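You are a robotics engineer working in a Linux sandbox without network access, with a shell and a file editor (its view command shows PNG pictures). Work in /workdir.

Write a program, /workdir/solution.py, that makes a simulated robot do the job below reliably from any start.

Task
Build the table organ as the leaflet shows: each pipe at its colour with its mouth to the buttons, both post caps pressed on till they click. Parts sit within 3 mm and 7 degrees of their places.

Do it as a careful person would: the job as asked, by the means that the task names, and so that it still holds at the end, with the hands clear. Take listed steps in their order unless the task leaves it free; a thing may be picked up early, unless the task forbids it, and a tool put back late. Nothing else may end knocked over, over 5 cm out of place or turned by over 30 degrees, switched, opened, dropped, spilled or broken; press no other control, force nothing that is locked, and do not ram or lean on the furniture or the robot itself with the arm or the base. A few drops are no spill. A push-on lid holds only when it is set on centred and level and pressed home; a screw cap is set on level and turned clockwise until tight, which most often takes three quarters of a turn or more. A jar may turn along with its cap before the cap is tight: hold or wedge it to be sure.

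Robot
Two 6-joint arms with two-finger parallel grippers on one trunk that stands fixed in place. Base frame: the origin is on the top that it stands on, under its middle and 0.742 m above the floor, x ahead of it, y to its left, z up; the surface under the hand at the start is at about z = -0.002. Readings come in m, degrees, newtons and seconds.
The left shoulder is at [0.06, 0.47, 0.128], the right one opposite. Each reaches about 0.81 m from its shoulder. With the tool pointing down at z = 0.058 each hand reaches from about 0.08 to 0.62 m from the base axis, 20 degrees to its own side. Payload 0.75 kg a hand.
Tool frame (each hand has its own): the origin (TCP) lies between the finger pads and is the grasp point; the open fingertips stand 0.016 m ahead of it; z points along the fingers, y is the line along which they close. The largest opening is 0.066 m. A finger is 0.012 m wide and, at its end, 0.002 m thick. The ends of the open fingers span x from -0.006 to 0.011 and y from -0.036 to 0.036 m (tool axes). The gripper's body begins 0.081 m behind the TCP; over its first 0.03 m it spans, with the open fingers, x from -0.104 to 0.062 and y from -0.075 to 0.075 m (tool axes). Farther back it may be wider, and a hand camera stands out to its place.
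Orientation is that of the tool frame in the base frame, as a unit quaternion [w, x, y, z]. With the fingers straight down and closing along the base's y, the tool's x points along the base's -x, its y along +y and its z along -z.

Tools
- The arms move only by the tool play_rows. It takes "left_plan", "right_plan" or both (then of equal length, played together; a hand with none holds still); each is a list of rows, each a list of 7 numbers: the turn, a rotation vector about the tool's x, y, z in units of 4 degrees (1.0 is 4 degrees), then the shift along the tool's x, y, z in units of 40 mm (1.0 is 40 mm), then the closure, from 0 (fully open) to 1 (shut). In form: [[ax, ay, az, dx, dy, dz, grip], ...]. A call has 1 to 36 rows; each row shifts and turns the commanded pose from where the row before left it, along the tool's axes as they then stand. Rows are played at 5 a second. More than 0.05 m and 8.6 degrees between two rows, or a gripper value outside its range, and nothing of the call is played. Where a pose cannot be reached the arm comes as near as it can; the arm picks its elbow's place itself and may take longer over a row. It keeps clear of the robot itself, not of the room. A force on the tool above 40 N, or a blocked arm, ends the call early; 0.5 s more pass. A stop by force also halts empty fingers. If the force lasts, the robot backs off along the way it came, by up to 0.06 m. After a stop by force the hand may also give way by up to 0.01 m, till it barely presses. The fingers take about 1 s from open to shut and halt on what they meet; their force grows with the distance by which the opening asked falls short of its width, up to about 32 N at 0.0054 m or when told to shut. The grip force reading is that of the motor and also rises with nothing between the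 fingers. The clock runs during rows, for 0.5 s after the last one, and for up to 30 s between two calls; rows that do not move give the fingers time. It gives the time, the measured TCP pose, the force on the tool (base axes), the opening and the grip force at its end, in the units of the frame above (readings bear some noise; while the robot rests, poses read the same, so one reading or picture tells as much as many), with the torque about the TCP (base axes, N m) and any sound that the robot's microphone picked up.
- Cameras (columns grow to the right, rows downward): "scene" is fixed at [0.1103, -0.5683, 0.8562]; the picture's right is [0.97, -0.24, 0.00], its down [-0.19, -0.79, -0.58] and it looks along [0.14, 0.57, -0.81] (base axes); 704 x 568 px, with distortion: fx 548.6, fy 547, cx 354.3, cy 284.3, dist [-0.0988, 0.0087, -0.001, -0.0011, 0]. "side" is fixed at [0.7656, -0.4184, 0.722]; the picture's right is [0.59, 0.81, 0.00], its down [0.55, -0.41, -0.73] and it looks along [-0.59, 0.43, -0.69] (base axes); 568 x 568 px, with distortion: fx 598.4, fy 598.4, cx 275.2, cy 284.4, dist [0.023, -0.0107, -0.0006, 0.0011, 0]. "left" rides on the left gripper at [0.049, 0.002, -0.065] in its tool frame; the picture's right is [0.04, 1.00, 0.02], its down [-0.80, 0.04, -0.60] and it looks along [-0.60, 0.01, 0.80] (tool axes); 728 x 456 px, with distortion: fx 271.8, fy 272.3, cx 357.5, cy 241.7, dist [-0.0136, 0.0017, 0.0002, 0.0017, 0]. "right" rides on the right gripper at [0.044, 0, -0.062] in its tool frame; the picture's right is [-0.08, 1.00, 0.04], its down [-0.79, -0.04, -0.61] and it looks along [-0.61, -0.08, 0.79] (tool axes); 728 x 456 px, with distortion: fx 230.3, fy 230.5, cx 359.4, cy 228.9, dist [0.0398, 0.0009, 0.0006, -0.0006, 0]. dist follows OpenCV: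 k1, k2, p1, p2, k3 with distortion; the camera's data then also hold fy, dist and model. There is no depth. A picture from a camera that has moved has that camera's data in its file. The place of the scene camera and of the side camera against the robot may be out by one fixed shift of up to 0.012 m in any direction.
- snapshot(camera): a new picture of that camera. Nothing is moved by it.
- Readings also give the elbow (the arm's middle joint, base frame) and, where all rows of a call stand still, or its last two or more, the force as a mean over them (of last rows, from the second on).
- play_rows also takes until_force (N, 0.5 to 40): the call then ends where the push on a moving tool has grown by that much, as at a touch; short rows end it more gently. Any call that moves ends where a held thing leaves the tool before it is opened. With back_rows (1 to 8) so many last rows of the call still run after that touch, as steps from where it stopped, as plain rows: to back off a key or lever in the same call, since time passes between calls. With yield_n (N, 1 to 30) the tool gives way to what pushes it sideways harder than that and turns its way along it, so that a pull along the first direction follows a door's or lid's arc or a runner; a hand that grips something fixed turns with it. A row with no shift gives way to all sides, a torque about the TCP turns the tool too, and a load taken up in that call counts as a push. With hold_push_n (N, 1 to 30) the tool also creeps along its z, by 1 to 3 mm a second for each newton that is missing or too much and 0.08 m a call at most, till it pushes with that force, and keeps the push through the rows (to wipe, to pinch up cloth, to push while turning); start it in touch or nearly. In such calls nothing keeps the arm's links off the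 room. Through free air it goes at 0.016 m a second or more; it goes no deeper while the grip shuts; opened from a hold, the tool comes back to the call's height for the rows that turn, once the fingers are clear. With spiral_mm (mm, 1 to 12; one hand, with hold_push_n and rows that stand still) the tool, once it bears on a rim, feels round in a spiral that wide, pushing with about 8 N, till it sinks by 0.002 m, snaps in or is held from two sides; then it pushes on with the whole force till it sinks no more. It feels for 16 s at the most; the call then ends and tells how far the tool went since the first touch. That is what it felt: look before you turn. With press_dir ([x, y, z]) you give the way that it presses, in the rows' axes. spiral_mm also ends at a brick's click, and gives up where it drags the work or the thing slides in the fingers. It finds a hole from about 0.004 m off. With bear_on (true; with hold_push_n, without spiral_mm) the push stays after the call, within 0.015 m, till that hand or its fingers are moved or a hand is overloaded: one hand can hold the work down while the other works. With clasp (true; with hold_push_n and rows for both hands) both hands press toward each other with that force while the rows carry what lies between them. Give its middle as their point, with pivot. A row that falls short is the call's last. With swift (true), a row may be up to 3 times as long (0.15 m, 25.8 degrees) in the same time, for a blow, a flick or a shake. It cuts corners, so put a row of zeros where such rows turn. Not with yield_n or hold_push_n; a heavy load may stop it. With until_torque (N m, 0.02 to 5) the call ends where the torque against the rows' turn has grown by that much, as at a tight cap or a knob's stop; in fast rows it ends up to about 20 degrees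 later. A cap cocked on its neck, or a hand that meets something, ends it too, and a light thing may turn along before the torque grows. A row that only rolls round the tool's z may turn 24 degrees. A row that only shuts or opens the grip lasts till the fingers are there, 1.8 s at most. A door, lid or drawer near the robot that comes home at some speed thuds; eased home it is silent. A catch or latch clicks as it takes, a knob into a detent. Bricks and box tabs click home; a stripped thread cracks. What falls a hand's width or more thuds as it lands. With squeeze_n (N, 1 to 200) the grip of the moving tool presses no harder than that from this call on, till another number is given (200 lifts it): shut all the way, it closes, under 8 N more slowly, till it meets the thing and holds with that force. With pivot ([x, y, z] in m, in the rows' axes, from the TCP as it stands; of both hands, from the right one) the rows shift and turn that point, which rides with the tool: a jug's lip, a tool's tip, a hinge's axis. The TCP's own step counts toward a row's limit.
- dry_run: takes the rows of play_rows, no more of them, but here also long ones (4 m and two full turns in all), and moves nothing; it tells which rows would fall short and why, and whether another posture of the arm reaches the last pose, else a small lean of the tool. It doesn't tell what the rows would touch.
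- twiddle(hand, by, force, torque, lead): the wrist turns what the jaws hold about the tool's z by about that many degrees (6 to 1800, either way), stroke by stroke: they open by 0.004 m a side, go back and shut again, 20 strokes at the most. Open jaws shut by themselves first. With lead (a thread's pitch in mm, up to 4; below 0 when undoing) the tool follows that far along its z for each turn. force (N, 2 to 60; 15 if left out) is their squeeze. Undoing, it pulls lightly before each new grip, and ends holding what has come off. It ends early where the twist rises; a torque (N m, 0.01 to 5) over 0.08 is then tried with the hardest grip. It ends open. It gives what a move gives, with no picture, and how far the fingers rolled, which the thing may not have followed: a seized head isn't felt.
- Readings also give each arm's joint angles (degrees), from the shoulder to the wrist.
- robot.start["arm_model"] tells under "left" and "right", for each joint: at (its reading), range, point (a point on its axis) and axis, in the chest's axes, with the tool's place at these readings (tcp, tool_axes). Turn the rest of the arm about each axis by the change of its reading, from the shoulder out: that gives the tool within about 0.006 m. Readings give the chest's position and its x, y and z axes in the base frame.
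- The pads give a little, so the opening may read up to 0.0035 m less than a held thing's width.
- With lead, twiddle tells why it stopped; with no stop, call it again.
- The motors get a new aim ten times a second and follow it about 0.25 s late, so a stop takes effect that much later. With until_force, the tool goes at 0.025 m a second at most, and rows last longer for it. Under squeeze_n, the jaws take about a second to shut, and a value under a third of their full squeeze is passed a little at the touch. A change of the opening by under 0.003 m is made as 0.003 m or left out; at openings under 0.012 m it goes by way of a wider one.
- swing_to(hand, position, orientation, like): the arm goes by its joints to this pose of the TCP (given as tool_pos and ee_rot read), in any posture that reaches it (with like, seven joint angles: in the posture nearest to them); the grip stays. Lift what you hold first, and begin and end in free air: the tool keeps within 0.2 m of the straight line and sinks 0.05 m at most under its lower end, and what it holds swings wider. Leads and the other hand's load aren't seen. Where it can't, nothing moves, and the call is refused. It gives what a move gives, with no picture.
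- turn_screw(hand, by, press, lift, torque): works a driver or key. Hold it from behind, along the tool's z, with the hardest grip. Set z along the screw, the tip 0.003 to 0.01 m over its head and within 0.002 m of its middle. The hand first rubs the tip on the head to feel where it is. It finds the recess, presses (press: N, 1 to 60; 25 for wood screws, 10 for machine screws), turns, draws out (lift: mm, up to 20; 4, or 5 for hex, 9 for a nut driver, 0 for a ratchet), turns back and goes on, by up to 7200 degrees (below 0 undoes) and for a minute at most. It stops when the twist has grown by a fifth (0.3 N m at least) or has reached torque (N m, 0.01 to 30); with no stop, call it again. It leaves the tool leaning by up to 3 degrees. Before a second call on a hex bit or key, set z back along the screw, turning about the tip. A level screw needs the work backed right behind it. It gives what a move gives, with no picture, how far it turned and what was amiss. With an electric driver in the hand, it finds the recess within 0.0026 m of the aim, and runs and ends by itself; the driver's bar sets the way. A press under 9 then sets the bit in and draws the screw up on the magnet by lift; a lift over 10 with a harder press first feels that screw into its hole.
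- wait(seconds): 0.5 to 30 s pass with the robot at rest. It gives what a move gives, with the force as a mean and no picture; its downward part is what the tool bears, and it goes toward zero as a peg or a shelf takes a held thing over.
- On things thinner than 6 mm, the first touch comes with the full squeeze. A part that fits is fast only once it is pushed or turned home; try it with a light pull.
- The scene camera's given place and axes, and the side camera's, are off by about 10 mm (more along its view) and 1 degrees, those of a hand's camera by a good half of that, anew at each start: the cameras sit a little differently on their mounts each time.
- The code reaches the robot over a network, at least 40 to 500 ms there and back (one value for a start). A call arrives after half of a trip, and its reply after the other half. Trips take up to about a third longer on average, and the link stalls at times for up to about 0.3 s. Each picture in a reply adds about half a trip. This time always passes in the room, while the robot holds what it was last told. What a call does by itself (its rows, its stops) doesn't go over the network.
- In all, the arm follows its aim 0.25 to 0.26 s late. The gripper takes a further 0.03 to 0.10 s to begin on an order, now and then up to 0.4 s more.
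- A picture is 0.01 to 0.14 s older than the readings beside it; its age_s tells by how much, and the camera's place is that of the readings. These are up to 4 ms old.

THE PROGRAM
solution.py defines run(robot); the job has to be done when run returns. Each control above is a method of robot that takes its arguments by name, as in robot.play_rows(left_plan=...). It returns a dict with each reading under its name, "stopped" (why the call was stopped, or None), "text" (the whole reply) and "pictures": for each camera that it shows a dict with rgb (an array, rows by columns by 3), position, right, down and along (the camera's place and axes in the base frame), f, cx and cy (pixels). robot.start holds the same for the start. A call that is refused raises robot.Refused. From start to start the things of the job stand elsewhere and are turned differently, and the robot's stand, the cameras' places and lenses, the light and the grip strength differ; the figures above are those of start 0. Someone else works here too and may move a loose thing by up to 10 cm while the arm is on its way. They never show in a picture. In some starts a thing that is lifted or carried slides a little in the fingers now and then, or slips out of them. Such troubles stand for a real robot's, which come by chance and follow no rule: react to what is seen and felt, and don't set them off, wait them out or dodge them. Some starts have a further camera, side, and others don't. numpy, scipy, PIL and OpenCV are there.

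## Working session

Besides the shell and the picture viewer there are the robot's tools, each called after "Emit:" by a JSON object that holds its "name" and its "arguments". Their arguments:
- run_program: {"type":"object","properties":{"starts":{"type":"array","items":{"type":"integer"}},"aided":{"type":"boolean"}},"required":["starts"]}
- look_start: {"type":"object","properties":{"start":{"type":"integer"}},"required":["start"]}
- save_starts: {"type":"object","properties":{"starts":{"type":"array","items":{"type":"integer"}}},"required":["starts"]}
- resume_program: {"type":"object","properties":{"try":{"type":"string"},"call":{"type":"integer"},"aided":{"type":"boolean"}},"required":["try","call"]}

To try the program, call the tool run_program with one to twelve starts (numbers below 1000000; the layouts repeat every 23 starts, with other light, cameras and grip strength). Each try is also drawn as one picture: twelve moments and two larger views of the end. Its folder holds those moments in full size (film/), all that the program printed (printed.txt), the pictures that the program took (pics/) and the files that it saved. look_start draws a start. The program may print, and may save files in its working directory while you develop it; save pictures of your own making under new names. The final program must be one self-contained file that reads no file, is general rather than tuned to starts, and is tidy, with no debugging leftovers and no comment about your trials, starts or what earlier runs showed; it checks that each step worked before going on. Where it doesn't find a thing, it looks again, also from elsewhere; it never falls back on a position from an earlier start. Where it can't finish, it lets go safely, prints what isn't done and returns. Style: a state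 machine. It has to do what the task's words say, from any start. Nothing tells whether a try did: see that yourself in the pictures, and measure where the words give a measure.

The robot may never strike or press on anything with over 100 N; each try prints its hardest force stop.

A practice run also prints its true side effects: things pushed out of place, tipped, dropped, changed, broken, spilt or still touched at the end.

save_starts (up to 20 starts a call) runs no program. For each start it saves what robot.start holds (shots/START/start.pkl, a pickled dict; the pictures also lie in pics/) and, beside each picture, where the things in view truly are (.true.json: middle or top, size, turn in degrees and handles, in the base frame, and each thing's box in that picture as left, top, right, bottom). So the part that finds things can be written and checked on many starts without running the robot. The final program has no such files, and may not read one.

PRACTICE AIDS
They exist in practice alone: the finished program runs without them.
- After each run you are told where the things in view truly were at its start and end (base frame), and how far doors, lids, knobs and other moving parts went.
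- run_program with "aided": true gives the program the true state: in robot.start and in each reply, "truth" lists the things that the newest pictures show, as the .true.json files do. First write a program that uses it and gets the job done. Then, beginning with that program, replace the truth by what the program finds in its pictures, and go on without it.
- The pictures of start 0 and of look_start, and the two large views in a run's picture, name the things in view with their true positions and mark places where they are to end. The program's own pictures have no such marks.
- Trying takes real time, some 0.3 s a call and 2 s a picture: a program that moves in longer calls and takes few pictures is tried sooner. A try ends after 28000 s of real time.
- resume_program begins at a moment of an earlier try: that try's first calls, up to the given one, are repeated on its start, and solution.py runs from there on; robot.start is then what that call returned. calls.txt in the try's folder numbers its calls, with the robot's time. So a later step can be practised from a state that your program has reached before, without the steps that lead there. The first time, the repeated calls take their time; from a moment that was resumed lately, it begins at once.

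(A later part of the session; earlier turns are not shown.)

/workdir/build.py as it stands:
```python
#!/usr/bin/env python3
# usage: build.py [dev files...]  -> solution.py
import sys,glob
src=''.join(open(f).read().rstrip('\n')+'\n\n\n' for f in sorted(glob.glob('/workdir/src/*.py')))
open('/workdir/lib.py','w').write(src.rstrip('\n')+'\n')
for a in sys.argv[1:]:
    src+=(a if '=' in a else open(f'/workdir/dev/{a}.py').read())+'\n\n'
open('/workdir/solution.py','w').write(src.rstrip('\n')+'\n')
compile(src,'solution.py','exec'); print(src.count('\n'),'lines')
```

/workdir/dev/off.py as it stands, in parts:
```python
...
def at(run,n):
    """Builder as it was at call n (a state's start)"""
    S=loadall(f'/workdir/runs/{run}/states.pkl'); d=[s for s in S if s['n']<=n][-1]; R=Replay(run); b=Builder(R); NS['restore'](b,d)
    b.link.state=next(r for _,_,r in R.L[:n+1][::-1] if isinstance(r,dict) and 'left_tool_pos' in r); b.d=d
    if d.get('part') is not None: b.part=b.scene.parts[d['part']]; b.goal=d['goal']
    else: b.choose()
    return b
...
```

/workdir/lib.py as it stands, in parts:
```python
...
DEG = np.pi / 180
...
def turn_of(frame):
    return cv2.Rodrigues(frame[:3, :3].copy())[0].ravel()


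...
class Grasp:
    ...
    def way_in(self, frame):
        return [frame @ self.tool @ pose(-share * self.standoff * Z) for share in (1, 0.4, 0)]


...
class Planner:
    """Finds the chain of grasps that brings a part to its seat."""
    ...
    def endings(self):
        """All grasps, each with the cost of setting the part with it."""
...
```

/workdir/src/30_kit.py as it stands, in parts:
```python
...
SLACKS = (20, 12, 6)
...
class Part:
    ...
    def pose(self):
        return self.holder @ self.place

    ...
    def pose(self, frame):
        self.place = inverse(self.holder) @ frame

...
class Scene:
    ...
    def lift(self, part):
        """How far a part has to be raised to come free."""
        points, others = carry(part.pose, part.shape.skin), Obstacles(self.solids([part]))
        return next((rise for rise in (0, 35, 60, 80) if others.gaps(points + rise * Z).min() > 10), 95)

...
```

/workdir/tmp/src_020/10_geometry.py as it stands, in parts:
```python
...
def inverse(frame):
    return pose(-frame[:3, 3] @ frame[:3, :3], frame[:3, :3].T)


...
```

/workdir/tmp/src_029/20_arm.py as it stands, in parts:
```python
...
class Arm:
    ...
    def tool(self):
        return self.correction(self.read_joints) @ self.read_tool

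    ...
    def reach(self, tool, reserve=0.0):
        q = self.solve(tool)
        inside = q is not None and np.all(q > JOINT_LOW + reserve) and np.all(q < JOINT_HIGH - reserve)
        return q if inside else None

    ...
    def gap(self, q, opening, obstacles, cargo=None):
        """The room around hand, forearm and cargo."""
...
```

View /workdir/runs/030_start93/film.png

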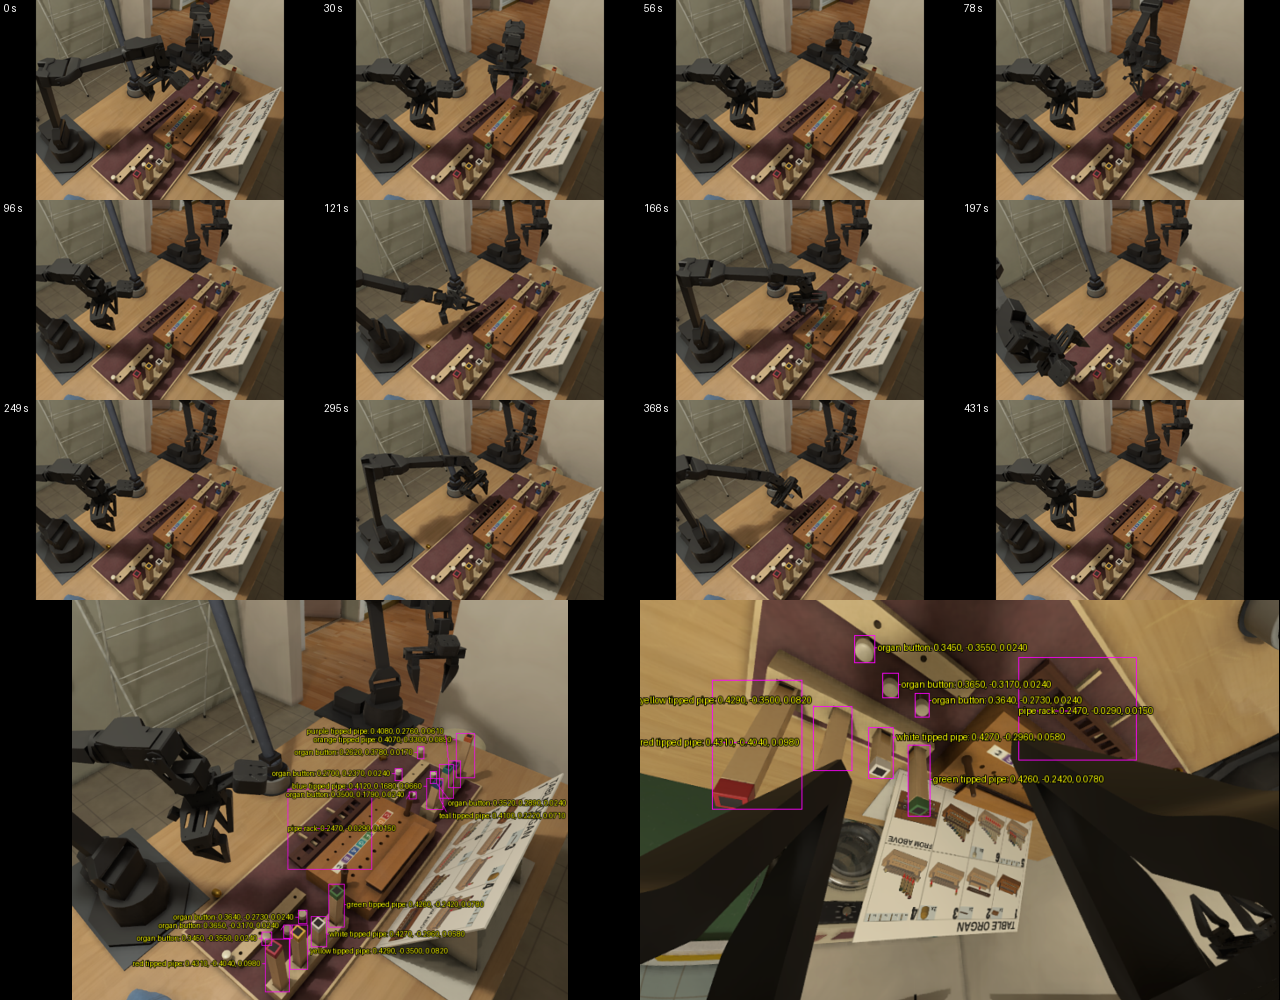

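```bash
cd /workdir && cat > tmp/r93.py <<'E'
from off import *
b=at('030_start93',152); sc=b.scene; p=sc.parts[0]
e=inverse(sc.chest)@p.pose
print(e[:3,3]/sc.scale, turn_of(e)/DEG, sc.scale)
for slack in SLACKS:
    p.slack=slack
    P=Planner(sc,p,b.seats[0]); lift=sc.lift(p)
    for g,c in P.endings().items():
        tools=g.way_in(p.pose); tools.append(pose(lift*Z)@tools[-1])
        qs=[g.arm.reach(t,3*DEG) for t in tools]
        gaps=[None if q is None else round(g.arm.gap(q,p.opening,P.obstacles),1) for q in qs]
        if c<np.inf: print(slack,g.arm.side,g.tool[:3,2].round(2),g.tool[:3,1].round(1),round(c,1),gaps)
E
./py tmp/r93.py; cat src/20_arm.py
```

```text
[-143.75   13.45  -39.42] [ 0.21 14.63  0.13] 0.9801163393159975
20 left [-0.   -0.5  -0.87] [-1.  0.  0.] 0.6 [np.float64(-9.0), np.float64(-17.1), np.float64(-21.8), np.float64(1.0)]
20 left [ 0.    0.5  -0.87] [ 1. -0.  0.] 0.6 [None, None, None, None]
20 left [-0.   -0.34 -0.94] [-1.  0.  0.] 0.6 [np.float64(-5.1), np.float64(-12.7), np.float64(-16.9), np.float64(2.1)]
20 left [ 0.    0.34 -0.94] [ 1. -0.  0.] 0.6 [None, None, None, None]
20 left [ 0.    0.34 -0.94] [-1.  0.  0.] 0.6 [None, None, None, None]
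20 left [-0.   -0.34 -0.94] [ 1. -0.  0.] 0.6 [np.float64(-5.2), np.float64(-12.8), np.float64(-17.0), np.float64(2.1)]
20 left [ 0.    0.5  -0.87] [-1.  0.  0.] 0.3 [None, None, None, None]
20 left [-0.   -0.5  -0.87] [ 1. -0.  0.] 0.3 [np.float64(-9.0), np.float64(-16.7), np.float64(-21.9), np.float64(1.2)]
20 right [-0.   -0.5  -0.87] [-1.  0.  0.] 0.5 [None, None, None, None]
20 right [ 0.    0.5  -0.87] [ 1. -0.  0.] 0.5 [np.float64(-9.1), np.float64(-17.5), np.float64(-22.0), np.float64(0.8)]
20 right [-0.   -0.34 -0.94] [-1.  0.  0.] 0.2 [np.float64(-5.1), np.float64(-12.7), np.float64(-16.9), np.float64(2.1)]
20 right [ 0.    0.34 -0.94] [ 1. -0.  0.] 0.2 [np.float64(-5.2), np.float64(-12.9), np.float64(-17.1), np.float64(2.0)]
20 right [-0.   -0.17 -0.98] [-1.  0.  0.] 0.4 [np.float64(-4.4), np.float64(-9.9), np.float64(-14.7), np.float64(3.9)]
20 right [ 0.    0.17 -0.98] [ 1. -0.  0.] 0.4 [np.float64(-4.6), np.float64(-10.1), np.float64(-14.9), np.float64(3.7)]
20 right [ 0.  0. -1.] [-1.  0.  0.] 1.1 [np.float64(-1.7), np.float64(-8.7), np.float64(-12.3), np.float64(5.4)]
20 right [-0. -0. -1.] [ 1. -0.  0.] 1.1 [np.float64(-1.7), np.float64(-8.7), np.float64(-12.3), np.float64(5.4)]
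20 right [ 0.    0.17 -0.98] [-1.  0.  0.] 0.4 [np.float64(-4.5), np.float64(-10.0), np.float64(-14.8), np.float64(3.8)]
20 right [-0.   -0.17 -0.98] [ 1. -0.  0.] 0.4 [np.float64(-4.4), np.float64(-9.8), np.float64(-14.5), np.float64(3.9)]
20 right [ 0.    0.34 -0.94] [-1.  0.  0.] 0.2 [np.float64(-5.2), np.float64(-12.9), np.float64(-17.1), np.float64(2.0)]
20 right [-0.   -0.34 -0.94] [ 1. -0.  0.] 0.2 [np.float64(-5.2), np.float64(-12.8), np.float64(-17.0), np.float64(2.1)]
20 right [ 0.    0.5  -0.87] [-1.  0.  0.] 0.2 [np.float64(-9.2), np.float64(-17.1), np.float64(-22.1), np.float64(1.0)]
20 right [-0.   -0.5  -0.87] [ 1. -0.  0.] 0.2 [None, None, None, None]
20 right [ 0.    0.64 -0.77] [-1.  0.  0.] 0.4 [np.float64(-12.9), np.float64(-22.1), np.float64(-24.5), np.float64(-1.8)]
20 right [-0.   -0.64 -0.77] [ 1. -0.  0.] 0.4 [None, None, None, None]
12 left [-0.   -0.5  -0.87] [-1.  0.  0.] 0.6 [np.float64(-6.0), np.float64(-13.8), np.float64(-17.9), np.float64(2.0)]
12 left [ 0.    0.5  -0.87] [ 1. -0.  0.] 0.6 [None, None, None, None]
12 left [-0.   -0.34 -0.94] [-1.  0.  0.] 0.6 [np.float64(-3.2), np.float64(-9.7), np.float64(-14.0), np.float64(5.4)]
12 left [ 0.    0.34 -0.94] [ 1. -0.  0.] 0.6 [None, None, None, None]
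12 left [ 0.    0.34 -0.94] [-1.  0.  0.] 0.6 [None, None, None, None]
12 left [-0.   -0.34 -0.94] [ 1. -0.  0.] 0.6 [np.float64(-3.0), np.float64(-9.7), np.float64(-14.1), np.float64(5.3)]
12 left [ 0.    0.5  -0.87] [-1.  0.  0.] 0.3 [None, None, None, None]
12 left [-0.   -0.5  -0.87] [ 1. -0.  0.] 0.3 [np.float64(-5.6), np.float64(-13.9), np.float64(-18.1), np.float64(2.3)]
12 left [ 0.    0.64 -0.77] [-1.  0.  0.] 0.4 [None, None, None, None]
12 left [-0.   -0.64 -0.77] [ 1. -0.  0.] 0.4 [np.float64(-11.4), np.float64(-19.9), np.float64(-20.4), np.float64(0.0)]
12 right [-0.   -0.5  -0.87] [-1.  0.  0.] 0.5 [None, None, None, None]
12 right [ 0.    0.5  -0.87] [ 1. -0.  0.] 0.5 [np.float64(-6.3), np.float64(-14.0), np.float64(-18.1), np.float64(1.8)]
12 right [-0.   -0.34 -0.94] [-1.  0.  0.] 0.2 [np.float64(-3.2), np.float64(-9.7), np.float64(-14.0), np.float64(5.4)]
12 right [ 0.    0.34 -0.94] [ 1. -0.  0.] 0.2 [np.float64(-3.4), np.float64(-9.8), np.float64(-14.4), np.float64(5.3)]
12 right [-0.   -0.17 -0.98] [-1.  0.  0.] 0.4 [np.float64(-2.1), np.float64(-8.9), np.float64(-13.7), np.float64(5.2)]
12 right [ 0.    0.17 -0.98] [ 1. -0.  0.] 0.4 [np.float64(-2.2), np.float64(-9.1), np.float64(-13.9), np.float64(5.1)]
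12 right [ 0.  0. -1.] [-1.  0.  0.] 1.1 [np.float64(-0.6), np.float64(-5.2), np.float64(-9.5), np.float64(7.3)]
12 right [-0. -0. -1.] [ 1. -0.  0.] 1.1 [np.float64(-0.6), np.float64(-5.2), np.float64(-9.5), np.float64(7.3)]
12 right [ 0.    0.17 -0.98] [-1.  0.  0.] 0.4 [np.float64(-2.2), np.float64(-9.0), np.float64(-13.7), np.float64(5.1)]
12 right [-0.   -0.17 -0.98] [ 1. -0.  0.] 0.4 [np.float64(-2.1), np.float64(-8.8), np.float64(-13.5), np.float64(5.2)]
12 right [ 0.    0.34 -0.94] [-1.  0.  0.] 0.2 [np.float64(-3.2), np.float64(-9.8), np.float64(-14.2), np.float64(5.3)]
12 right [-0.   -0.34 -0.94] [ 1. -0.  0.] 0.2 [np.float64(-3.0), np.float64(-9.7), np.float64(-14.1), np.float64(5.3)]
12 right [ 0.    0.5  -0.87] [-1.  0.  0.] 0.2 [np.float64(-6.0), np.float64(-14.1), np.float64(-18.4), np.float64(2.0)]
12 right [-0.   -0.5  -0.87] [ 1. -0.  0.] 0.2 [None, None, None, None]
12 right [ 0.    0.64 -0.77] [-1.  0.  0.] 0.4 [np.float64(-11.8), np.float64(-20.4), np.float64(-20.6), np.float64(-0.3)]
12 right [-0.   -0.64 -0.77] [ 1. -0.  0.] 0.4 [None, None, None, None]
6 left [-0.   -0.5  -0.87] [-1.  0.  0.] 0.6 [np.float64(-5.2), np.float64(-11.4), np.float64(-16.7), np.float64(3.9)]
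6 left [ 0.    0.5  -0.87] [ 1. -0.  0.] 0.6 [None, None, None, None]
6 left [-0.   -0.34 -0.94] [-1.  0.  0.] 0.6 [np.float64(-2.4), np.float64(-8.1), np.float64(-13.3), np.float64(7.1)]
6 left [ 0.    0.34 -0.94] [ 1. -0.  0.] 0.6 [None, None, None, None]
6 left [ 0.    0.34 -0.94] [-1.  0.  0.] 0.6 [None, None, None, None]
6 left [-0.   -0.34 -0.94] [ 1. -0.  0.] 0.6 [np.float64(-2.2), np.float64(-7.9), np.float64(-13.0), np.float64(7.3)]
6 left [ 0.    0.5  -0.87] [-1.  0.  0.] 0.3 [None, None, None, None]
6 left [-0.   -0.5  -0.87] [ 1. -0.  0.] 0.3 [np.float64(-4.9), np.float64(-11.0), np.float64(-17.2), np.float64(3.9)]
6 left [ 0.    0.64 -0.77] [-1.  0.  0.] 0.4 [None, None, None, None]
6 left [-0.   -0.64 -0.77] [ 1. -0.  0.] 0.4 [np.float64(-10.6), np.float64(-19.1), np.float64(-18.0), np.float64(0.8)]
6 right [-0.   -0.5  -0.87] [-1.  0.  0.] 0.5 [None, None, None, None]
6 right [ 0.    0.5  -0.87] [ 1. -0.  0.] 0.5 [np.float64(-5.6), np.float64(-11.8), np.float64(-17.2), np.float64(3.8)]
6 right [-0.   -0.34 -0.94] [-1.  0.  0.] 0.2 [np.float64(-2.4), np.float64(-8.1), np.float64(-13.3), np.float64(7.1)]
6 right [ 0.    0.34 -0.94] [ 1. -0.  0.] 0.2 [np.float64(-2.7), np.float64(-8.5), np.float64(-13.6), np.float64(6.9)]
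6 right [-0.   -0.17 -0.98] [-1.  0.  0.] 0.4 [np.float64(0.5), np.float64(-7.3), np.float64(-11.6), np.float64(7.8)]
6 right [ 0.    0.17 -0.98] [ 1. -0.  0.] 0.4 [np.float64(0.5), np.float64(-7.4), np.float64(-11.7), np.float64(7.7)]
6 right [ 0.  0. -1.] [-1.  0.  0.] 1.1 [np.float64(0.3), np.float64(-4.5), np.float64(-8.8), np.float64(8.1)]
6 right [-0. -0. -1.] [ 1. -0.  0.] 1.1 [np.float64(0.3), np.float64(-4.5), np.float64(-8.8), np.float64(8.1)]
6 right [ 0.    0.17 -0.98] [-1.  0.  0.] 0.4 [np.float64(0.4), np.float64(-7.4), np.float64(-11.7), np.float64(7.7)]
6 right [-0.   -0.17 -0.98] [ 1. -0.  0.] 0.4 [np.float64(0.5), np.float64(-7.3), np.float64(-11.6), np.float64(7.7)]
6 right [ 0.    0.34 -0.94] [-1.  0.  0.] 0.2 [np.float64(-2.5), np.float64(-8.2), np.float64(-13.3), np.float64(7.1)]
6 right [-0.   -0.34 -0.94] [ 1. -0.  0.] 0.2 [np.float64(-2.2), np.float64(-7.9), np.float64(-13.0), np.float64(7.3)]
6 right [ 0.    0.5  -0.87] [-1.  0.  0.] 0.2 [np.float64(-5.2), np.float64(-11.3), np.float64(-17.7), np.float64(3.8)]
6 right [-0.   -0.5  -0.87] [ 1. -0.  0.] 0.2 [None, None, None, None]
6 right [ 0.    0.64 -0.77] [-1.  0.  0.] 0.4 [np.float64(-11.1), np.float64(-19.7), np.float64(-18.4), np.float64(0.5)]
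6 right [-0.   -0.64 -0.77] [ 1. -0.  0.] 0.4 [None, None, None, None]
# ---------------------------------------------------------------- the arms

UPPER_ARM = np.array([59.55, 0.0, 300.0])
FOREARM, HAND = 300.0, 199.8
WIDEST = 66.0
PAD, TIP = np.array([2.0, 0.0, 12.0]), np.array([2.0, 0.0, 16.0])
GRIP_PLAY = leeway((3, 2, 3), (2, 5, 2))
JOINT_LOW = np.array([-165, -90, 22, -166, 14, -168]) * DEG
JOINT_HIGH = np.array([165, 66, 160, 166, 121, 168]) * DEG
USUAL_SAG = np.array([0, 0.115, 0.115, 0.45, 0.4, 0]) * DEG
USUAL_FRICTION = np.array([0.32, 0.24, 0.22, 0.1, 0.1, 0.25]) * DEG
LOAD_FRICTION = np.array([0, 0.055, 0.055, 0, 0, 0]) * DEG
HAND_SOLIDS = np.array([box((-37, 31), (-76, 76), (-112, -78)), box((-113, -62), (-27, 27), (-138, -88)),
                        box((-62, -36), (-14, 14), (-132, -108)), column(38, (-228, -112))])
UPPER_ARM_SOLID = taper(0, (-45, 45), (-45, 45), 330, (-35, 95), (-45, 45))
FOREARM_SOLID = column(38, (-20, 300))
HAND_SKIN = np.vstack([skin(solid, 24) for solid in HAND_SOLIDS])
FOREARM_SKIN = skin(FOREARM_SOLID, 45)


def spin_z(angle):
    c, s = np.cos(angle), np.sin(angle)
    return np.array([[c, -s, 0], [s, c, 0], [0, 0, 1]])


def spin_y(angle):
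    c, s = np.cos(angle), np.sin(angle)
    return np.array([[c, 0, s], [0, 1, 0], [-s, 0, c]])


def finger_solids(opening, levels=(16, -40, -50, -80)):
    """Both fingers in the tool frame, cut into slices at these levels of z."""
    table = np.array([(-80, -22, 24, 6, 29), (-50, -28, 33, 5, 29), (-40, -23, 26, 4.5, 26.5), (16, -4.5, 8.5, 0, 2)])

    def section(z, side):
        x0, x1, inner, outer = (np.interp(z, table[:, 0], table[:, n]) for n in range(1, 5))
        return z, (x0, x1), (side * (opening / 2 + inner), side * (opening / 2 + outer))

    return np.array([taper(*section(a, side), *section(b, side))
                     for side in (-1, 1) for a, b in zip(levels, levels[1:])])


@lru_cache(None)
def finger_skin(opening):
    slices = finger_solids(opening, (16, 6, -6, -22, -40, -50, -80))
    points = np.vstack([skin(solid, 9 - 0.2 * solid[:, 2].mean()) for solid in slices])
    return np.unique(points.round(3), axis=0)


class Arm:
    """One arm: its kinematics with the calibrated joint offsets, and its soft, sticking drive."""

    def __init__(self, link, side):
        self.link, self.side = link, side
        self.sign = 1 if side == "left" else -1
        self.shoulder = np.array([60.0, self.sign * 470.0, 128.0])
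        self.senses = np.array([-self.sign, 1, 1, -self.sign, 1, -self.sign])
        self.offsets, self.mount_error = np.zeros(6), np.zeros(6)
        self.sag, self.friction = USUAL_SAG.copy(), USUAL_FRICTION.copy()
        self.lags, self.residual, self.drag = [], np.zeros(6), np.zeros(6)
        self.command, self.in_step = self.read_tool, False
        self.grip, self.load, self.palette = 0.0, None, {"dark": [(35, 32, 28)]}
        picture = link.picture(side)
        self.mount = inverse(self.read_tool) @ camera_pose(picture)
        edges = np.array([(15, 15), np.array(picture["rgb"].shape[1::-1]) - 15])
        self.field = (edges - (picture["cx"], picture["cy"])) / picture["f"]
        x, y, z = self.mount[:3, 3]
        self.camera_solid = box((24, x + 17), (y - 11, y + 11), (-92, z + 4))
        self.camera_skin = skin(self.camera_solid, 16)

    @property
    def read_joints(self):
        return np.delete(self.link.state[self.side + "_joint angles"], 2) * self.senses * DEG

    @property
    def read_tool(self):
        w, *vector = self.link.state[self.side + "_ee_rot"]
        vector = np.array(vector)
        told = turn(2 * np.arctan2(norm(vector), w) * unit(vector))
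        axes = between(told, self.forward(self.read_joints), 0.4)[:3, :3]
        return pose(1000 * np.array(self.link.state[self.side + "_tool_pos"]), axes)

    @property
    def opening(self):
        return 1000 * self.link.state[self.side + "_opening"]

    @property
    def tool(self):
        return self.correction(self.read_joints) @ self.read_tool

    @property
    def joints(self):
        coarse = self.read_joints + self.offsets
        fine = self.solve(self.tool)
        return fine if fine is not None and np.abs(fine - coarse).max() < DEG else coarse

    @property
    def cargo(self):
        """Points on the load, in the tool frame."""
        return carry(self.load.place, self.load.shape.skin) if self.load else None

    @property
    def mount_fix(self):
        return twist(self.mount_error)

    def correction(self, read_joints):
        return self.forward(read_joints + self.offsets) @ inverse(self.forward(read_joints))

    def frames(self, q):
        """The frames of upper arm, forearm and tool."""
        upper = spin_z(q[0]) @ spin_y(q[1])
        elbow = self.shoulder + upper @ UPPER_ARM
        fore = upper @ spin_y(q[2]) @ spin_z(q[3])
        hand = fore @ spin_y(q[4]) @ spin_z(q[5])
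        tip = elbow + FOREARM * fore[:, 2] + HAND * hand[:, 2]
        return pose(self.shoulder, upper), pose(elbow, fore), pose(tip, hand)

    def forward(self, q):
        return self.frames(q)[2]

    def solve(self, tool):
        """Joint angles for a tool pose, elbow up and wrist not flipped; None if too far."""
        wrist = tool[:3, 3] - HAND * tool[:3, 2] - self.shoulder
        upper, crook = norm(UPPER_ARM), np.arctan2(UPPER_ARM[0], UPPER_ARM[2])
        cosine = (wrist @ wrist - upper ** 2 - FOREARM ** 2) / (2 * upper * FOREARM)
        if abs(cosine) > 1:
            return None
        waist, bend = np.arctan2(wrist[1], wrist[0]), np.arccos(cosine)
        lean = np.arctan2(norm(wrist[:2]), wrist[2]) - np.arctan2(FOREARM * np.sin(bend), upper + FOREARM * cosine)
        m = (spin_z(waist) @ spin_y(lean + bend)).T @ tool[:3, :3]
        return np.array([waist, lean - crook, bend + crook, np.arctan2(m[1, 2], m[0, 2]),
                         np.arctan2(norm(m[:2, 2]), m[2, 2]), np.arctan2(m[2, 1], -m[2, 0])])

    def reach(self, tool, reserve=0.0):
        q = self.solve(tool)
        inside = q is not None and np.all(q > JOINT_LOW + reserve) and np.all(q < JOINT_HIGH - reserve)
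        return q if inside else None

    def posture(self, tool):
        q = self.reach(tool, -4 * DEG)
        if q is None:
            raise NoWay(f"the {self.side} arm cannot reach there")
        return q

    def hand_solids(self, opening):
        return np.concatenate([finger_solids(opening), HAND_SOLIDS, [self.camera_solid]])

    def solids(self, q=None, opening=None):
        upper, fore, tool = self.frames(self.joints if q is None else q)
        return [*carry(tool, self.hand_solids(opening or self.opening)),
                carry(fore, FOREARM_SOLID), carry(upper, UPPER_ARM_SOLID)]

    def hand_gap(self, tool, opening, obstacles):
        """The room around the hand; its body is to keep farther off than its fingertips."""
        points = np.vstack([finger_skin(round(opening)), HAND_SKIN, self.camera_skin])
        return (obstacles.gaps(carry(tool, points)) - np.clip(-0.13 * points[:, 2], 0, 10)).min()

    def gap(self, q, opening, obstacles, cargo=None):
        """The room around hand, forearm and cargo."""
        _, fore, tool = self.frames(q)
        room = min(self.hand_gap(tool, opening, obstacles), obstacles.gaps(carry(fore, FOREARM_SKIN)).min() - 10)
        if q[4] > 85 * DEG:
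            front = HAND_SKIN[HAND_SKIN[:, 2] > -140]
            if norm(carry(inverse(fore) @ tool, front)[:, :2]).min() < 25:
                return -5.0
        return room if cargo is None else min(room, obstacles.gaps(carry(tool, cargo)).min())

    def share_seen(self, q, points, obstacles):
        """The share of these points that the hand's camera would see in a posture."""
        tool = self.forward(q)
        camera = tool @ self.mount @ self.mount_fix
        local = carry(inverse(camera), points)
        flat = local[:, :2] / np.maximum(local[:, 2:], 1)
        fingers = Obstacles(carry(tool, finger_solids(WIDEST)))
        hidden = obstacles.hide(camera[:3, 3], points, -0.5) | fingers.hide(camera[:3, 3], points, 2)
        return np.mean(np.all((flat > self.field[0]) & (flat < self.field[1]), 1) & ~hidden)

    def weight_torques(self, q, push=0.0):
        """The joints' torques from the arm's weight and from a downward force at the fingertips."""
        upper, fore, tool = self.frames(q)
        elbow, wrist = fore[:3, 3], tool[:3, 3] - HAND * tool[:3, 2]
        places = np.array([self.shoulder + 0.68 * (elbow - self.shoulder), (elbow + wrist) / 2,
                           carry(tool, (-9, 0, -110)), carry(tool, PAD)])
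        weights = np.array([7.8, 10.9, 10.9, push])
        pitch_axis = fore[:3, 1]
        joints = ((self.shoulder, Z, 0), (self.shoulder, upper[:3, 1], 0), (elbow, upper[:3, 1], 1),
                  (wrist, fore[:3, 2], 2), (wrist, pitch_axis, 2), (wrist, tool[:3, 2], 2))
        levers = [(weights[n:] @ (places[n:] - point), axis) for point, axis, n in joints]
        return np.array([lever[0] * axis[1] - lever[1] * axis[0] for lever, axis in levers]) / 1000

    def lag(self, torques):
        """How far the joints rest from their command under these torques, dragged as they are."""
        return self.sag * torques - (self.friction + LOAD_FRICTION * np.abs(torques)) * self.drag

    def aim(self, q, push=0.0):
        """The command under which the joints rest at q and bear down as if with a further weight."""
        return self.forward(q - self.offsets - self.lag(self.weight_torques(q, -push)) - self.residual)

    def learn(self, fresh):
        """Takes the present lag behind the command into the model of sag and friction."""
        q, asked = self.joints, self.solve(self.command)
        if asked is None or np.abs(q - self.offsets - asked).max() > 5 * DEG:
            self.lose_step()
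            raise Setback(f"the {self.side} arm did not follow")
        lag, torques = q - self.offsets - asked, self.weight_torques(q)
        if fresh:
            self.lags.append((torques, -self.drag, lag + LOAD_FRICTION * np.abs(torques) * self.drag))
            for n, (loads, drags, lags) in enumerate(np.array(self.lags).T):
                terms = np.vstack([np.c_[loads, drags], np.diag([2.0, 1.5])])
                sums = np.r_[lags, 2.0 * USUAL_SAG[n], 1.5 * USUAL_FRICTION[n]]
                self.sag[n], self.friction[n] = np.linalg.lstsq(terms, sums, rcond=None)[0]
        self.residual = np.clip(lag - self.lag(torques), -DEG, DEG)

    def anchor(self):
        """Gives the command outright, since rows only add to a command that is not told back."""
        command = self.command if self.in_step else self.aim(self.joints)
        vector = turn_of(command)
        half = norm(vector) / 2
        self.link.call("swing_to", hand=self.side, position=(command[:3, 3] / 1000).tolist(),
                       orientation=np.r_[np.cos(half), np.sin(half) * unit(vector)].tolist(),
                       like=list(self.link.state[self.side + "_joint angles"]))
        self.command, self.in_step = command, True

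    def lose_step(self):
        self.in_step, self.drag, self.residual = False, np.zeros(6), np.zeros(6)

    def play(self, commands):
        if not self.in_step:
            self.anchor()
        rows = []
        for command in commands:
            first, whole = self.command, inverse(self.command) @ command
            count = int(max(norm(whole[:3, 3]) / 49, norm(turn_of(whole)) / (8.5 * DEG))) + 1
            for n in range(count):
                following = between(first, command, (n + 1) / count)
                step, self.command = inverse(self.command) @ following, following
                rows.append(np.r_[turn_of(step) / (4 * DEG), step[:3, 3] / 40, self.grip].round(6).tolist())
            self.command = command
        for n in range(0, len(rows), 36):
            stopped = self.link.call("play_rows", **{self.side + "_plan": rows[n:n + 36]})
            if stopped:
                self.lose_step()
                raise Setback(f"the {self.side} arm was stopped: {stopped}")

    def follow(self, path):
        """Plays a path of joint angles, a row each, with sag and friction made up for."""
        if not self.in_step:
            self.anchor()
        commands = []
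        for before, q in zip(path, path[1:]):
            self.drag = np.clip(self.drag + (q - before) / (0.05 * DEG), -1, 1)
            commands.append(self.aim(q))
        self.play(commands)

    def travel(self, corners):
        """Goes through free air along straight lines in joint space."""
        path = np.vstack([np.linspace(a, b, int(np.abs(b - a).max() / (3 * DEG)) + 2)
                          for a, b in zip(corners, corners[1:])])
        tools = [self.forward(q) for q in path]
        steps = [inverse(a) @ b for a, b in zip(tools, tools[1:])]
        efforts = [max(norm(step[:3, 3]) / 42, norm(turn_of(step)) / (7.8 * DEG), np.abs(change).max() / (10 * DEG))
                   for step, change in zip(steps, np.diff(path, axis=0))]
        clock = np.r_[0, np.cumsum(efforts)]
        times = clock[-1] * eased(clock[-1])
        self.residual = np.zeros(6)
        self.follow(np.array([np.interp(times, clock, joint) for joint in path.T]).T)
        self.anchor()
        self.learn(fresh=True)

    def line(self, goal, pace=10.0, free=True):
        """Goes straight to a tool pose at a pace in mm a row; free tells that it ends out of touch."""
        start = self.tool
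        step = inverse(start) @ goal
        rows = max(norm(step[:3, 3]) / pace, norm(turn_of(step)) / (4 * DEG))
        path = [self.solve(between(start, goal, share)) for share in eased(rows)]
        if any(q is None for q in path) or np.abs(np.diff(path, axis=0)).max() > 40 * DEG:
            raise NoWay(f"the {self.side} arm cannot go straight there")
        self.follow(path)
        if free:
            self.learn(fresh=norm(step[:3, 3]) > 15)

    def feel(self):
        """Lets the held part sink, feeling round for the way in where it bears on a rim; tells whether it clicked."""
        clicks = self.link.clicks
        self.link.call("play_rows", **{self.side + "_plan": [[0] * 6 + [self.grip]] * 3},
                       hold_push_n=2, spiral_mm=4, press_dir=(-self.tool[2, :3]).tolist())
        self.lose_step()
        self.anchor()
        return self.link.clicks > clicks

    def press(self, most):
        """Presses straight down, ever harder up to a force, till a click is heard; tells whether it was."""
        q, clicks, push = self.joints, self.link.clicks, 15.0
        while self.link.clicks == clicks and self.link.state[self.side + "_force"][2] < most and push < 4 * most:
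            push += 7
            self.play([self.aim(q, push - short) for short in (4, 0, 0)])
        self.play([self.aim(q, push * share) for share in (0.8, 0.6, 0.4, 0.2, 0.05, 0.05)])
        return self.link.clicks > clicks

    def set_fingers(self, opening):
        grip = float(np.clip(1 - opening / WIDEST, 0, 1))
        if grip != self.grip:
            if not self.in_step:
                self.anchor()
            self.grip = grip
            self.play([self.command] * 2)


def eased(rows):
    """Shares of a way, one for each row, that takes so many rows at full pace and ends gently."""
    paces = [0.7, 0.3] if rows < 0.7 else [0.5] + [1.0] * int(rows - 0.35) + [0.55, 0.22, 0.08]
    return np.r_[0, np.cumsum(paces)] / np.sum(paces)


def camera_pose(picture):
    u, _, v = np.linalg.svd(np.array([picture["right"], picture["down"], picture["along"]], float).T)
    return pose(1000 * np.array(picture["position"]), u @ v)


class Link:
    """The connection to the robot; it keeps the newest readings."""

    def __init__(self, robot):
        self.robot, self.state, self.clicks = robot, robot.start, 0

    def call(self, control, **arguments):
        """Runs a control and returns why it was stopped or refused, else None."""
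        try:
            self.state = getattr(self.robot, control)(**arguments)
        except self.robot.Refused as refusal:
            return str(refusal)
        self.clicks += any(sound in str(self.state.get("heard")) for sound in ("click", "snap"))
        return self.state["stopped"]

    def picture(self, camera):
        return self.robot.snapshot(camera=camera)["pictures"][camera]
```

```bash
cd /workdir && python3 build.py && wc solution.py && awk 'length>120{print FILENAME": "FNR}' solution.py; cat > tmp/unused.py <<'E'
import ast,re,collections
s=open('/workdir/solution.py').read(); t=ast.parse(s)
words=collections.Counter(re.findall(r'[A-Za-z_]\w*',s))
for n in ast.walk(t):
    names=[]
    if isinstance(n,(ast.FunctionDef,ast.ClassDef)): names=[n.name]
    elif isinstance(n,ast.Name) and isinstance(n.ctx,ast.Store): names=[n.id]
    elif isinstance(n,ast.Attribute) and isinstance(n.ctx,ast.Store): names=[n.attr]
    elif isinstance(n,ast.alias): names=[n.asname or n.name]
    for x in names:
        if words[x]<2: print('unused',x,getattr(n,'lineno',0))
loads=collections.Counter(n.attr for n in ast.walk(t) if isinstance(n,ast.Attribute) and isinstance(n.ctx,ast.Load))
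for n in ast.walk(t):
    if isinstance(n,ast.Attribute) and isinstance(n.ctx,ast.Store) and not loads[n.attr]: print('never read',n.attr,n.lineno)
for f in ast.walk(t):
    if isinstance(f,ast.FunctionDef):
        ld={n.id for n in ast.walk(f) if isinstance(n,ast.Name) and isinstance(n.ctx,ast.Load)}
        st={n.id for n in ast.walk(f) if isinstance(n,ast.Name) and isinstance(n.ctx,ast.Store)}|{a.arg for a in f.args.args}
        for x in st-ld-{'_','self'}: print('local',f.name,x)
E
python3 tmp/unused.py; grep -nE "print\(|open\(|truth|pickle|import |#" solution.py
```

```text
2455 lines
  2453  14477 120344 solution.py
unused run 2452
7:import heapq
8:import itertools
9:from contextlib import suppress
10:from functools import cached_property, lru_cache
12:import cv2
13:import numpy as np
14:from numpy.linalg import inv as inverse
15:from scipy.optimize import least_squares, linear_sum_assignment
16:from scipy.spatial import ConvexHull
30:# ---------------------------------------------------------------- poses and solids
160:# ---------------------------------------------------------------- the arms
498:# ---------------------------------------------------------------- the kit
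499:# Sizes are nominal and are multiplied by the scale that is measured on the chest. The chest
500:# frame lies on its top in the middle of the pipe row, with the buttons toward -x.
905:# ---------------------------------------------------------------- paths and viewpoints
994:# ---------------------------------------------------------------- pictures
1191:# ---------------------------------------------------------------- calibration on the chest
1309:# ---------------------------------------------------------------- fitting shapes to pictures
1386:# ---------------------------------------------------------------- finding loose parts
1605:# ---------------------------------------------------------------- moving and looking
1711:# ---------------------------------------------------------------- planning grasps and hand-overs
1931:# ---------------------------------------------------------------- handling parts
1936:    # Where to look on the arm's side: a place in the mat's frame, azimuth, elevation and distance.
2181:# ---------------------------------------------------------------- the job, as a state machine
2186:    PATIENCE = 60  # steps after which a seat is put off, and after as many again given up
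2201:                print("Setback:", setback)
2449:        print("Not done: " + ", ".join(undone) if undone else "The organ is built.")
```

```bash
cd /workdir && cat src/10_geometry.py src/40_paths.py src/55_calibration.py
```

```text
"""Builds the table organ in the leaflet's order: rack, post caps, pipes, buttons.

The arms first calibrate themselves on the holes of the wind chest. Each part is then
found by the hand cameras, picked up, handed over where that is needed, measured in the
fingers, set in its seat and checked. Lengths are in mm, angles in radians.
"""
import heapq
import itertools
from contextlib import suppress
from functools import cached_property, lru_cache

import cv2
import numpy as np
from numpy.linalg import inv as inverse
from scipy.optimize import least_squares, linear_sum_assignment
from scipy.spatial import ConvexHull

DEG = np.pi / 180
X, Y, Z = np.eye(3)


class Setback(Exception):
    """A step did not work out."""


class NoWay(Setback):
    """No motion was found for a step, so nothing has moved."""


# ---------------------------------------------------------------- poses and solids

def norm(v):
    return np.sqrt(np.square(v).sum(-1))


def unit(v):
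    return v / np.maximum(norm(v), 1e-9)[..., None]


def heading(azimuth, elevation=0.0):
    flat = np.cos(elevation)
    return np.array([flat * np.cos(azimuth), flat * np.sin(azimuth), np.sin(elevation)])


def pose(place=(0, 0, 0), axes=np.eye(3)):
    result = np.eye(4)
    result[:3, :3], result[:3, 3] = axes, place
    return result


def turn(vector):
    return pose(axes=cv2.Rodrigues(np.array(vector, float))[0])


def turn_of(frame):
    return cv2.Rodrigues(frame[:3, :3].copy())[0].ravel()


def carry(frame, points):
    return np.asarray(points, float) @ frame[:3, :3].T + frame[:3, 3]


def about(point, vector):
    return pose(point) @ turn(vector) @ pose(-point)


def twist(vector):
    return pose(vector[:3]) @ turn(vector[3:])


def twist_of(frame):
    return np.r_[frame[:3, 3], turn_of(frame)]


def leeway(shift, degrees):
    """The six spreads of a twist."""
    return np.r_[shift * np.ones(3), degrees * np.full(3, DEG)]


def aligned(frame, target):
    """A frame at the target's place, turned by the least that gives it the target's z axis."""
    axis = np.cross(frame[:3, 2], target[:3, 2])
    swing = turn(unit(axis) * np.arctan2(norm(axis), frame[:3, 2] @ target[:3, 2]))
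    return pose(target[:3, 3], (swing @ frame)[:3, :3])


def levelled(frame, upright):
    """A round thing's frame, spun about its z axis to lie square to the floor or to an upright frame."""
    axis = frame[:3, 2]
    if axis[2] > 0.9:
        return aligned(upright, frame)
    return pose(frame[:3, 3], spin_z(np.arctan2(axis[1], axis[0])) @ spin_y(np.arccos(max(axis[2], -1))))


def between(first, last, share):
    """The pose that lies a share of the straight way from first to last."""
    step = inverse(first) @ last
    return first @ pose(share * step[:3, 3]) @ turn(share * turn_of(step))


def taper(z0, x0, y0, z1, x1, y1):
    """A solid, as its eight corners, between two rectangles that are level in z."""
    return np.array([(x, y, z) for z, xs, ys in ((z0, x0, y0), (z1, x1, y1))
                     for y in ys for x in xs], float)


def box(xs, ys, zs):
    return taper(zs[0], xs, ys, zs[1], xs, ys)


def column(half, zs):
    return box((-half, half), (-half, half), zs)


def skin(solid, spacing):
    """Points spread over the faces of a solid."""
    corners = solid.reshape(2, 2, 2, 3)
    steps = [np.linspace(0, 1, int(norm(np.diff(corners, axis=n)).max() / spacing) + 2) for n in range(3)]
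    grid = np.einsum("ai,bj,ck,abcx->ijkx", *[np.array([1 - s, s]) for s in steps], corners)
    outside = np.ones(grid.shape[:3], bool)
    outside[1:-1, 1:-1, 1:-1] = False
    return grid[outside]


class Obstacles:
    """Convex solids, asked for their distance from points and for what they hide."""

    FACES = np.array([(0, 2, 3, 1), (4, 5, 7, 6), (0, 1, 5, 4), (2, 6, 7, 3), (0, 4, 6, 2), (1, 3, 7, 5)])

    def __init__(self, solids):
        solids = np.array(solids)
        quads = solids[:, self.FACES].transpose(2, 1, 0, 3)
        normals = unit(np.cross(quads[2] - quads[0], quads[3] - quads[1]))
        middles = quads.mean(0)
        normals *= np.sign(((middles - solids.mean(1)) * normals).sum(-1))[..., None]
        self.normals = normals.reshape(-1, 3).astype(np.float32)
        self.levels = (normals * middles).sum(-1).reshape(-1, 1).astype(np.float32)

    def heights(self, points):
        over = self.normals @ points.T.astype(np.float32) - self.levels
        return over.reshape(6, len(self.levels) // 6, len(points))

    def gaps(self, points):
        return self.heights(points).max(0).min(0)

    def hide(self, eye, points, swell=0.0):
        return pierced(self.heights(eye[None]) - swell, self.heights(points) - swell).any(0)


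def pierced(start, end):
    """Whether lines pass through a convex solid, by the heights of their ends over its faces."""
    fall = start - end
    fall[fall == 0] = 1e-6
    crossing = start / fall
    enter = np.where(fall > 0, crossing, 0).max(0)
    leave = np.where(fall < 0, crossing, 1).min(0)
    return np.maximum(enter, 0) < np.minimum(leave, 1)
# ---------------------------------------------------------------- paths and viewpoints

LEVERS = np.array([450, 450, 350, 150, 200, 110])


def span(a, b):
    """About how far the arm's parts go between two postures."""
    return norm((a - b) * LEVERS)


def way_out(arm, q, obstacles, margin):
    """Postures that draw the load straight out of a tight place; q alone if there are none."""
    tool, least = arm.forward(q), arm.gap(q, arm.opening, obstacles, arm.cargo) - 2
    for way in (-X, Z, X, Y, -Y):
        postures = []
        for distance in range(0, 180, 15):
            onward = arm.reach(tool @ pose(distance * arm.load.place[:3, :3] @ way), -4 * DEG)
            if onward is None or span(onward, (postures or [q])[-1]) > 120:
                break
            postures.append(onward)
            gap = arm.gap(onward, arm.opening, obstacles, arm.cargo)
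            if gap >= margin:
                return postures
            if gap < least:
                break
    return [q]


def find_route(arm, start, goal, obstacles, margin, rng):
    """Corners of a joint path that keeps the margin, save where its ends themselves do not."""
    opening, cargo = arm.opening, arm.cargo
    ends = [(q, arm.gap(q, opening, obstacles, cargo) - 1.5) for q in (start, goal)]

    def free(q):
        needed = min(margin, *(gap + 0.12 * span(q, end) for end, gap in ends))
        return arm.gap(q, opening, obstacles, cargo) >= needed

    def clear(a, b):
        count = int(span(a, b) / 14) + 2
        order = sorted(range(1, count), key=lambda n: -(n & -n))
        return all(free(a + (b - a) * n / count) for n in order)

    def shortened(corners):
        for n in range(len(corners) - 1, 1, -1):
            if clear(corners[0], corners[n]):
                return corners[:1] + shortened(corners[n:])
        return corners[:1] + shortened(corners[1:]) if corners else []

    if clear(start, goal):
        return [start, goal]
    trees = [[start]], [[goal]]
    for attempt in range(500):
        side = attempt % 2
        if attempt < 60:
            way = unit(Z + attempt / 60 * rng.normal(size=3)) * rng.uniform(40, 170)
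            q = arm.solve(pose(way) @ arm.forward(ends[side][0]))
        else:
            q = start + (goal - start) * rng.uniform(-0.1, 1.1, 6)
            q += rng.normal((0, -15, 0, 0, 0, 0), 10 + attempt / 25) * DEG
        if q is None:
            continue
        q = np.clip(q, JOINT_LOW, JOINT_HIGH)
        if not free(q):
            continue
        branches = [next((branch for branch in sorted(tree, key=lambda b: span(b[-1], q))[:3]
                          if clear(branch[-1], q)), None) for tree in trees]
        if all(branches):
            return shortened(branches[0] + [q] + branches[1][::-1])
        for tree, branch in zip(trees, branches):
            if branch:
                tree.append(branch + [q])
    return None


def viewpoints(arm, target, direction, distance, squint=19 * DEG):
    """Postures in which the hand's camera sees a target, past the fingers, from a direction."""
    toward = spin_z(np.arctan2(direction[1], direction[0])) @ spin_y(np.pi + np.arccos(direction[2]))
    for roll in np.arange(0, 360, 30) * DEG:
        axes = toward @ spin_z(roll) @ spin_y(squint)
        q = arm.reach(pose(target + distance * direction - axes @ arm.mount[:3, 3], axes), 2 * DEG)
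        if q is not None:
            yield q


def hand_down(place, azimuth=0.0, pitch=0.0):
    """A tool pose whose fingers point down, and by the pitch toward the azimuth."""
    return pose(place, spin_z(azimuth) @ spin_y(np.pi - pitch))
# ---------------------------------------------------------------- calibration on the chest

class Calibration:
    """Finds the chest, and from its holes the arms' joint offsets and the cameras' mounts."""

    XS, YS = np.arange(-88, 12.1, 2.0), np.arange(-126, 126.1, 2.0)

    def __init__(self, scene):
        self.scene, self.sightings, self.order = scene, [], None
        x, y = np.meshgrid(self.XS, self.YS, indexing="ij")
        beside = np.abs(y[..., None] - SLOTS).min(-1)
        drawing = np.full(x.shape + (3,), (150, 85, 45), np.float32)
        drawing[(np.abs(x - STRIP_ROW) < 9.5) & (np.abs(y) < 120)] = 200
        drawing[(np.hypot(x, beside) < 4.5) | (np.hypot(x - BUTTON_ROW, beside) < 3.3)] = (45, 25, 15)
        drawing[(np.abs(x - STRIP_ROW) < 7) & (beside < 12)] = (135, 125, 115)
        self.pattern = relief(blurred(drawing, 0.6), np.ones(x.shape, np.float32), 6)

    def count(self, arm):
        return sum(view.arm is arm for view, _, _ in self.sightings)

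    def search(self, view, guess, reach, yaws, scales):
        """How well the chest fits this view near a guess, and its frame and scale there."""
        xs, ys = (np.arange(axis[0] - reach, axis[-1] + reach + 1, 2.0) for axis in (self.XS, self.YS))
        found = []
        for yaw, scale in itertools.product(yaws, scales):
            frame = guess @ turn(yaw * DEG * Z)
            score, cell = best_match(relief(*view.plan(frame, scale * xs, scale * ys), 6), self.pattern)
            shift = 2 * cell + (xs[0] - self.XS.mean(), ys[0])
            found.append((score, frame @ pose([*(scale * shift), 0]), scale))
        return max(found, key=lambda entry: entry[0])

    def expectation(self, arm):
        """Where the chest is to be sought in an arm's view: guess, reach, yaws and scales."""
        scene = self.scene
        if scene.chest is None:
            return pose((380, 0, 45)), 230, np.arange(-30, 31, 2.5), np.arange(0.84, 1.1, 0.03)
        if self.count(arm) < 6:
            return scene.chest, 70, np.arange(-10, 11, 2), scene.scale * np.arange(0.88, 1.13, 0.03)
        return scene.chest, 12, (-1.5, 0, 1.5), [scene.scale]

    def add(self, view):
        """Takes the holes seen in a view into the calibration; tells whether there were enough."""
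        score, frame, scale = self.search(view, *self.expectation(view.arm))
        spots = dark_spots(view.rgb[..., 0])
        if score < 0.3 or len(spots) < 6:
            return False
        spots = spots[view.frames(spots, 12) & (view.sample(view.unmasked, spots) > 0.5)]
        if len(spots) < 6:
            return False
        places = carry(inverse(frame), view.on_level(spots, frame[2, 3])) / scale
        distances = norm(CHEST_HOLES[:, None] - places)
        holes = np.flatnonzero(distances.min(1) < 7)
        nearest = distances.argmin(1)[holes]
        while len(holes) >= 6:
            terms = np.c_[CHEST_HOLES[holes, :2], np.ones(len(holes))]
            misses = norm(terms @ np.linalg.lstsq(terms, places[nearest], rcond=None)[0] - places[nearest])
            if misses.max() < 2:
                break
            holes, nearest = np.delete(holes, misses.argmax()), np.delete(nearest, misses.argmax())
        needed = 13 if self.scene.chest is None else 9 if self.count(view.arm) < 6 else 6
        if len(holes) < needed or self.scene.chest is None and np.ptp(holes % 8) < 7:
            return False
        if self.scene.chest is None:
            self.scene.chest, self.scene.scale = frame, scale
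        self.sightings.append((view, holes, spots[nearest]))
        self.adjust()
        if self.order is None:
            self.read_strip(view)
        self.sample_colours(view)
        return True

    def read_strip(self, view):
        """Reads which colour the chest's strip gives to which slot."""
        scene = self.scene
        colours, valid = view.plan(scene.chest, scene.scale * self.XS, scene.scale * self.YS)
        self.pattern = relief(colours, valid, 6)
        rows = colours[np.abs(self.XS - STRIP_ROW) < 5]
        seen = tint([np.median(rows[:, np.abs(np.abs(self.YS - y) - 8.5) < 2], (0, 1)) for y in SLOTS])
        named = tint([colour for _, colour in PIPES.values()])
        self.order = [list(PIPES)[n] for n in linear_sum_assignment(norm(seen[:, None] - named) ** 2)[1]]

    def sample_colours(self, view):
        """Notes how the kit's colours come out in this camera."""
        spots = [(name, STRIP_ROW, y + side * 9, 0) for name, y in zip(self.order, SLOTS) for side in (-1, 1)]
        for side in (-1, 1):
            spots += [("chest", -17, side * 60, 0), ("mat", -115, side * 170, MAT_LEVEL),
                      ("mat", -20, side * 190, MAT_LEVEL), ("wood", -76, side * 232, MAT_LEVEL + 14)]
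        points = np.array([self.scene.at(*spot[1:]) for spot in spots])
        colours = view.sample(view.rgb, view.project(points))
        for n in np.flatnonzero(view.shows(points, Obstacles(self.scene.fixtures()))):
            view.arm.palette.setdefault(spots[n][0], []).append(colours[n])

    def misses(self):
        holes = carry(self.scene.chest, self.scene.scale * CHEST_HOLES)
        return [view.project(holes[seen]) - pixels for view, seen, pixels in self.sightings]

    def adjust(self):
        """Fits chest, joint offsets and camera mounts to all sightings at once."""
        scene = self.scene
        spreads = np.r_[200, 200, 12, 0.5, 0.04,
                        np.tile([0.05, 0.03, 0.03, 0.06, 0.03, 0.05] + [4.0] * 3 + [0.007] * 3, 2)]
        usual = np.r_[380, 0, 45, 0, 0.96, np.zeros(24)]

        def residuals(scaled):
            values = usual + scaled * spreads
            scene.chest, scene.scale = pose(values[:3], spin_z(values[3])), values[4]
            for arm, own in zip(scene.arms, values[5:].reshape(2, 2, 6)):
                arm.offsets, arm.mount_error = own
            for view, _, _ in self.sightings:
                view.relocate()
            misses = np.vstack(self.misses()).ravel() / 0.35
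            return np.r_[misses / (1 + misses ** 2 / 4) ** 0.25, scaled]

        now = np.r_[scene.chest[:3, 3], turn_of(scene.chest)[2], scene.scale,
                    np.ravel([(arm.offsets, arm.mount_error) for arm in scene.arms])]
        residuals(least_squares(residuals, (now - usual) / spreads, max_nfev=30, ftol=1e-4).x)
```

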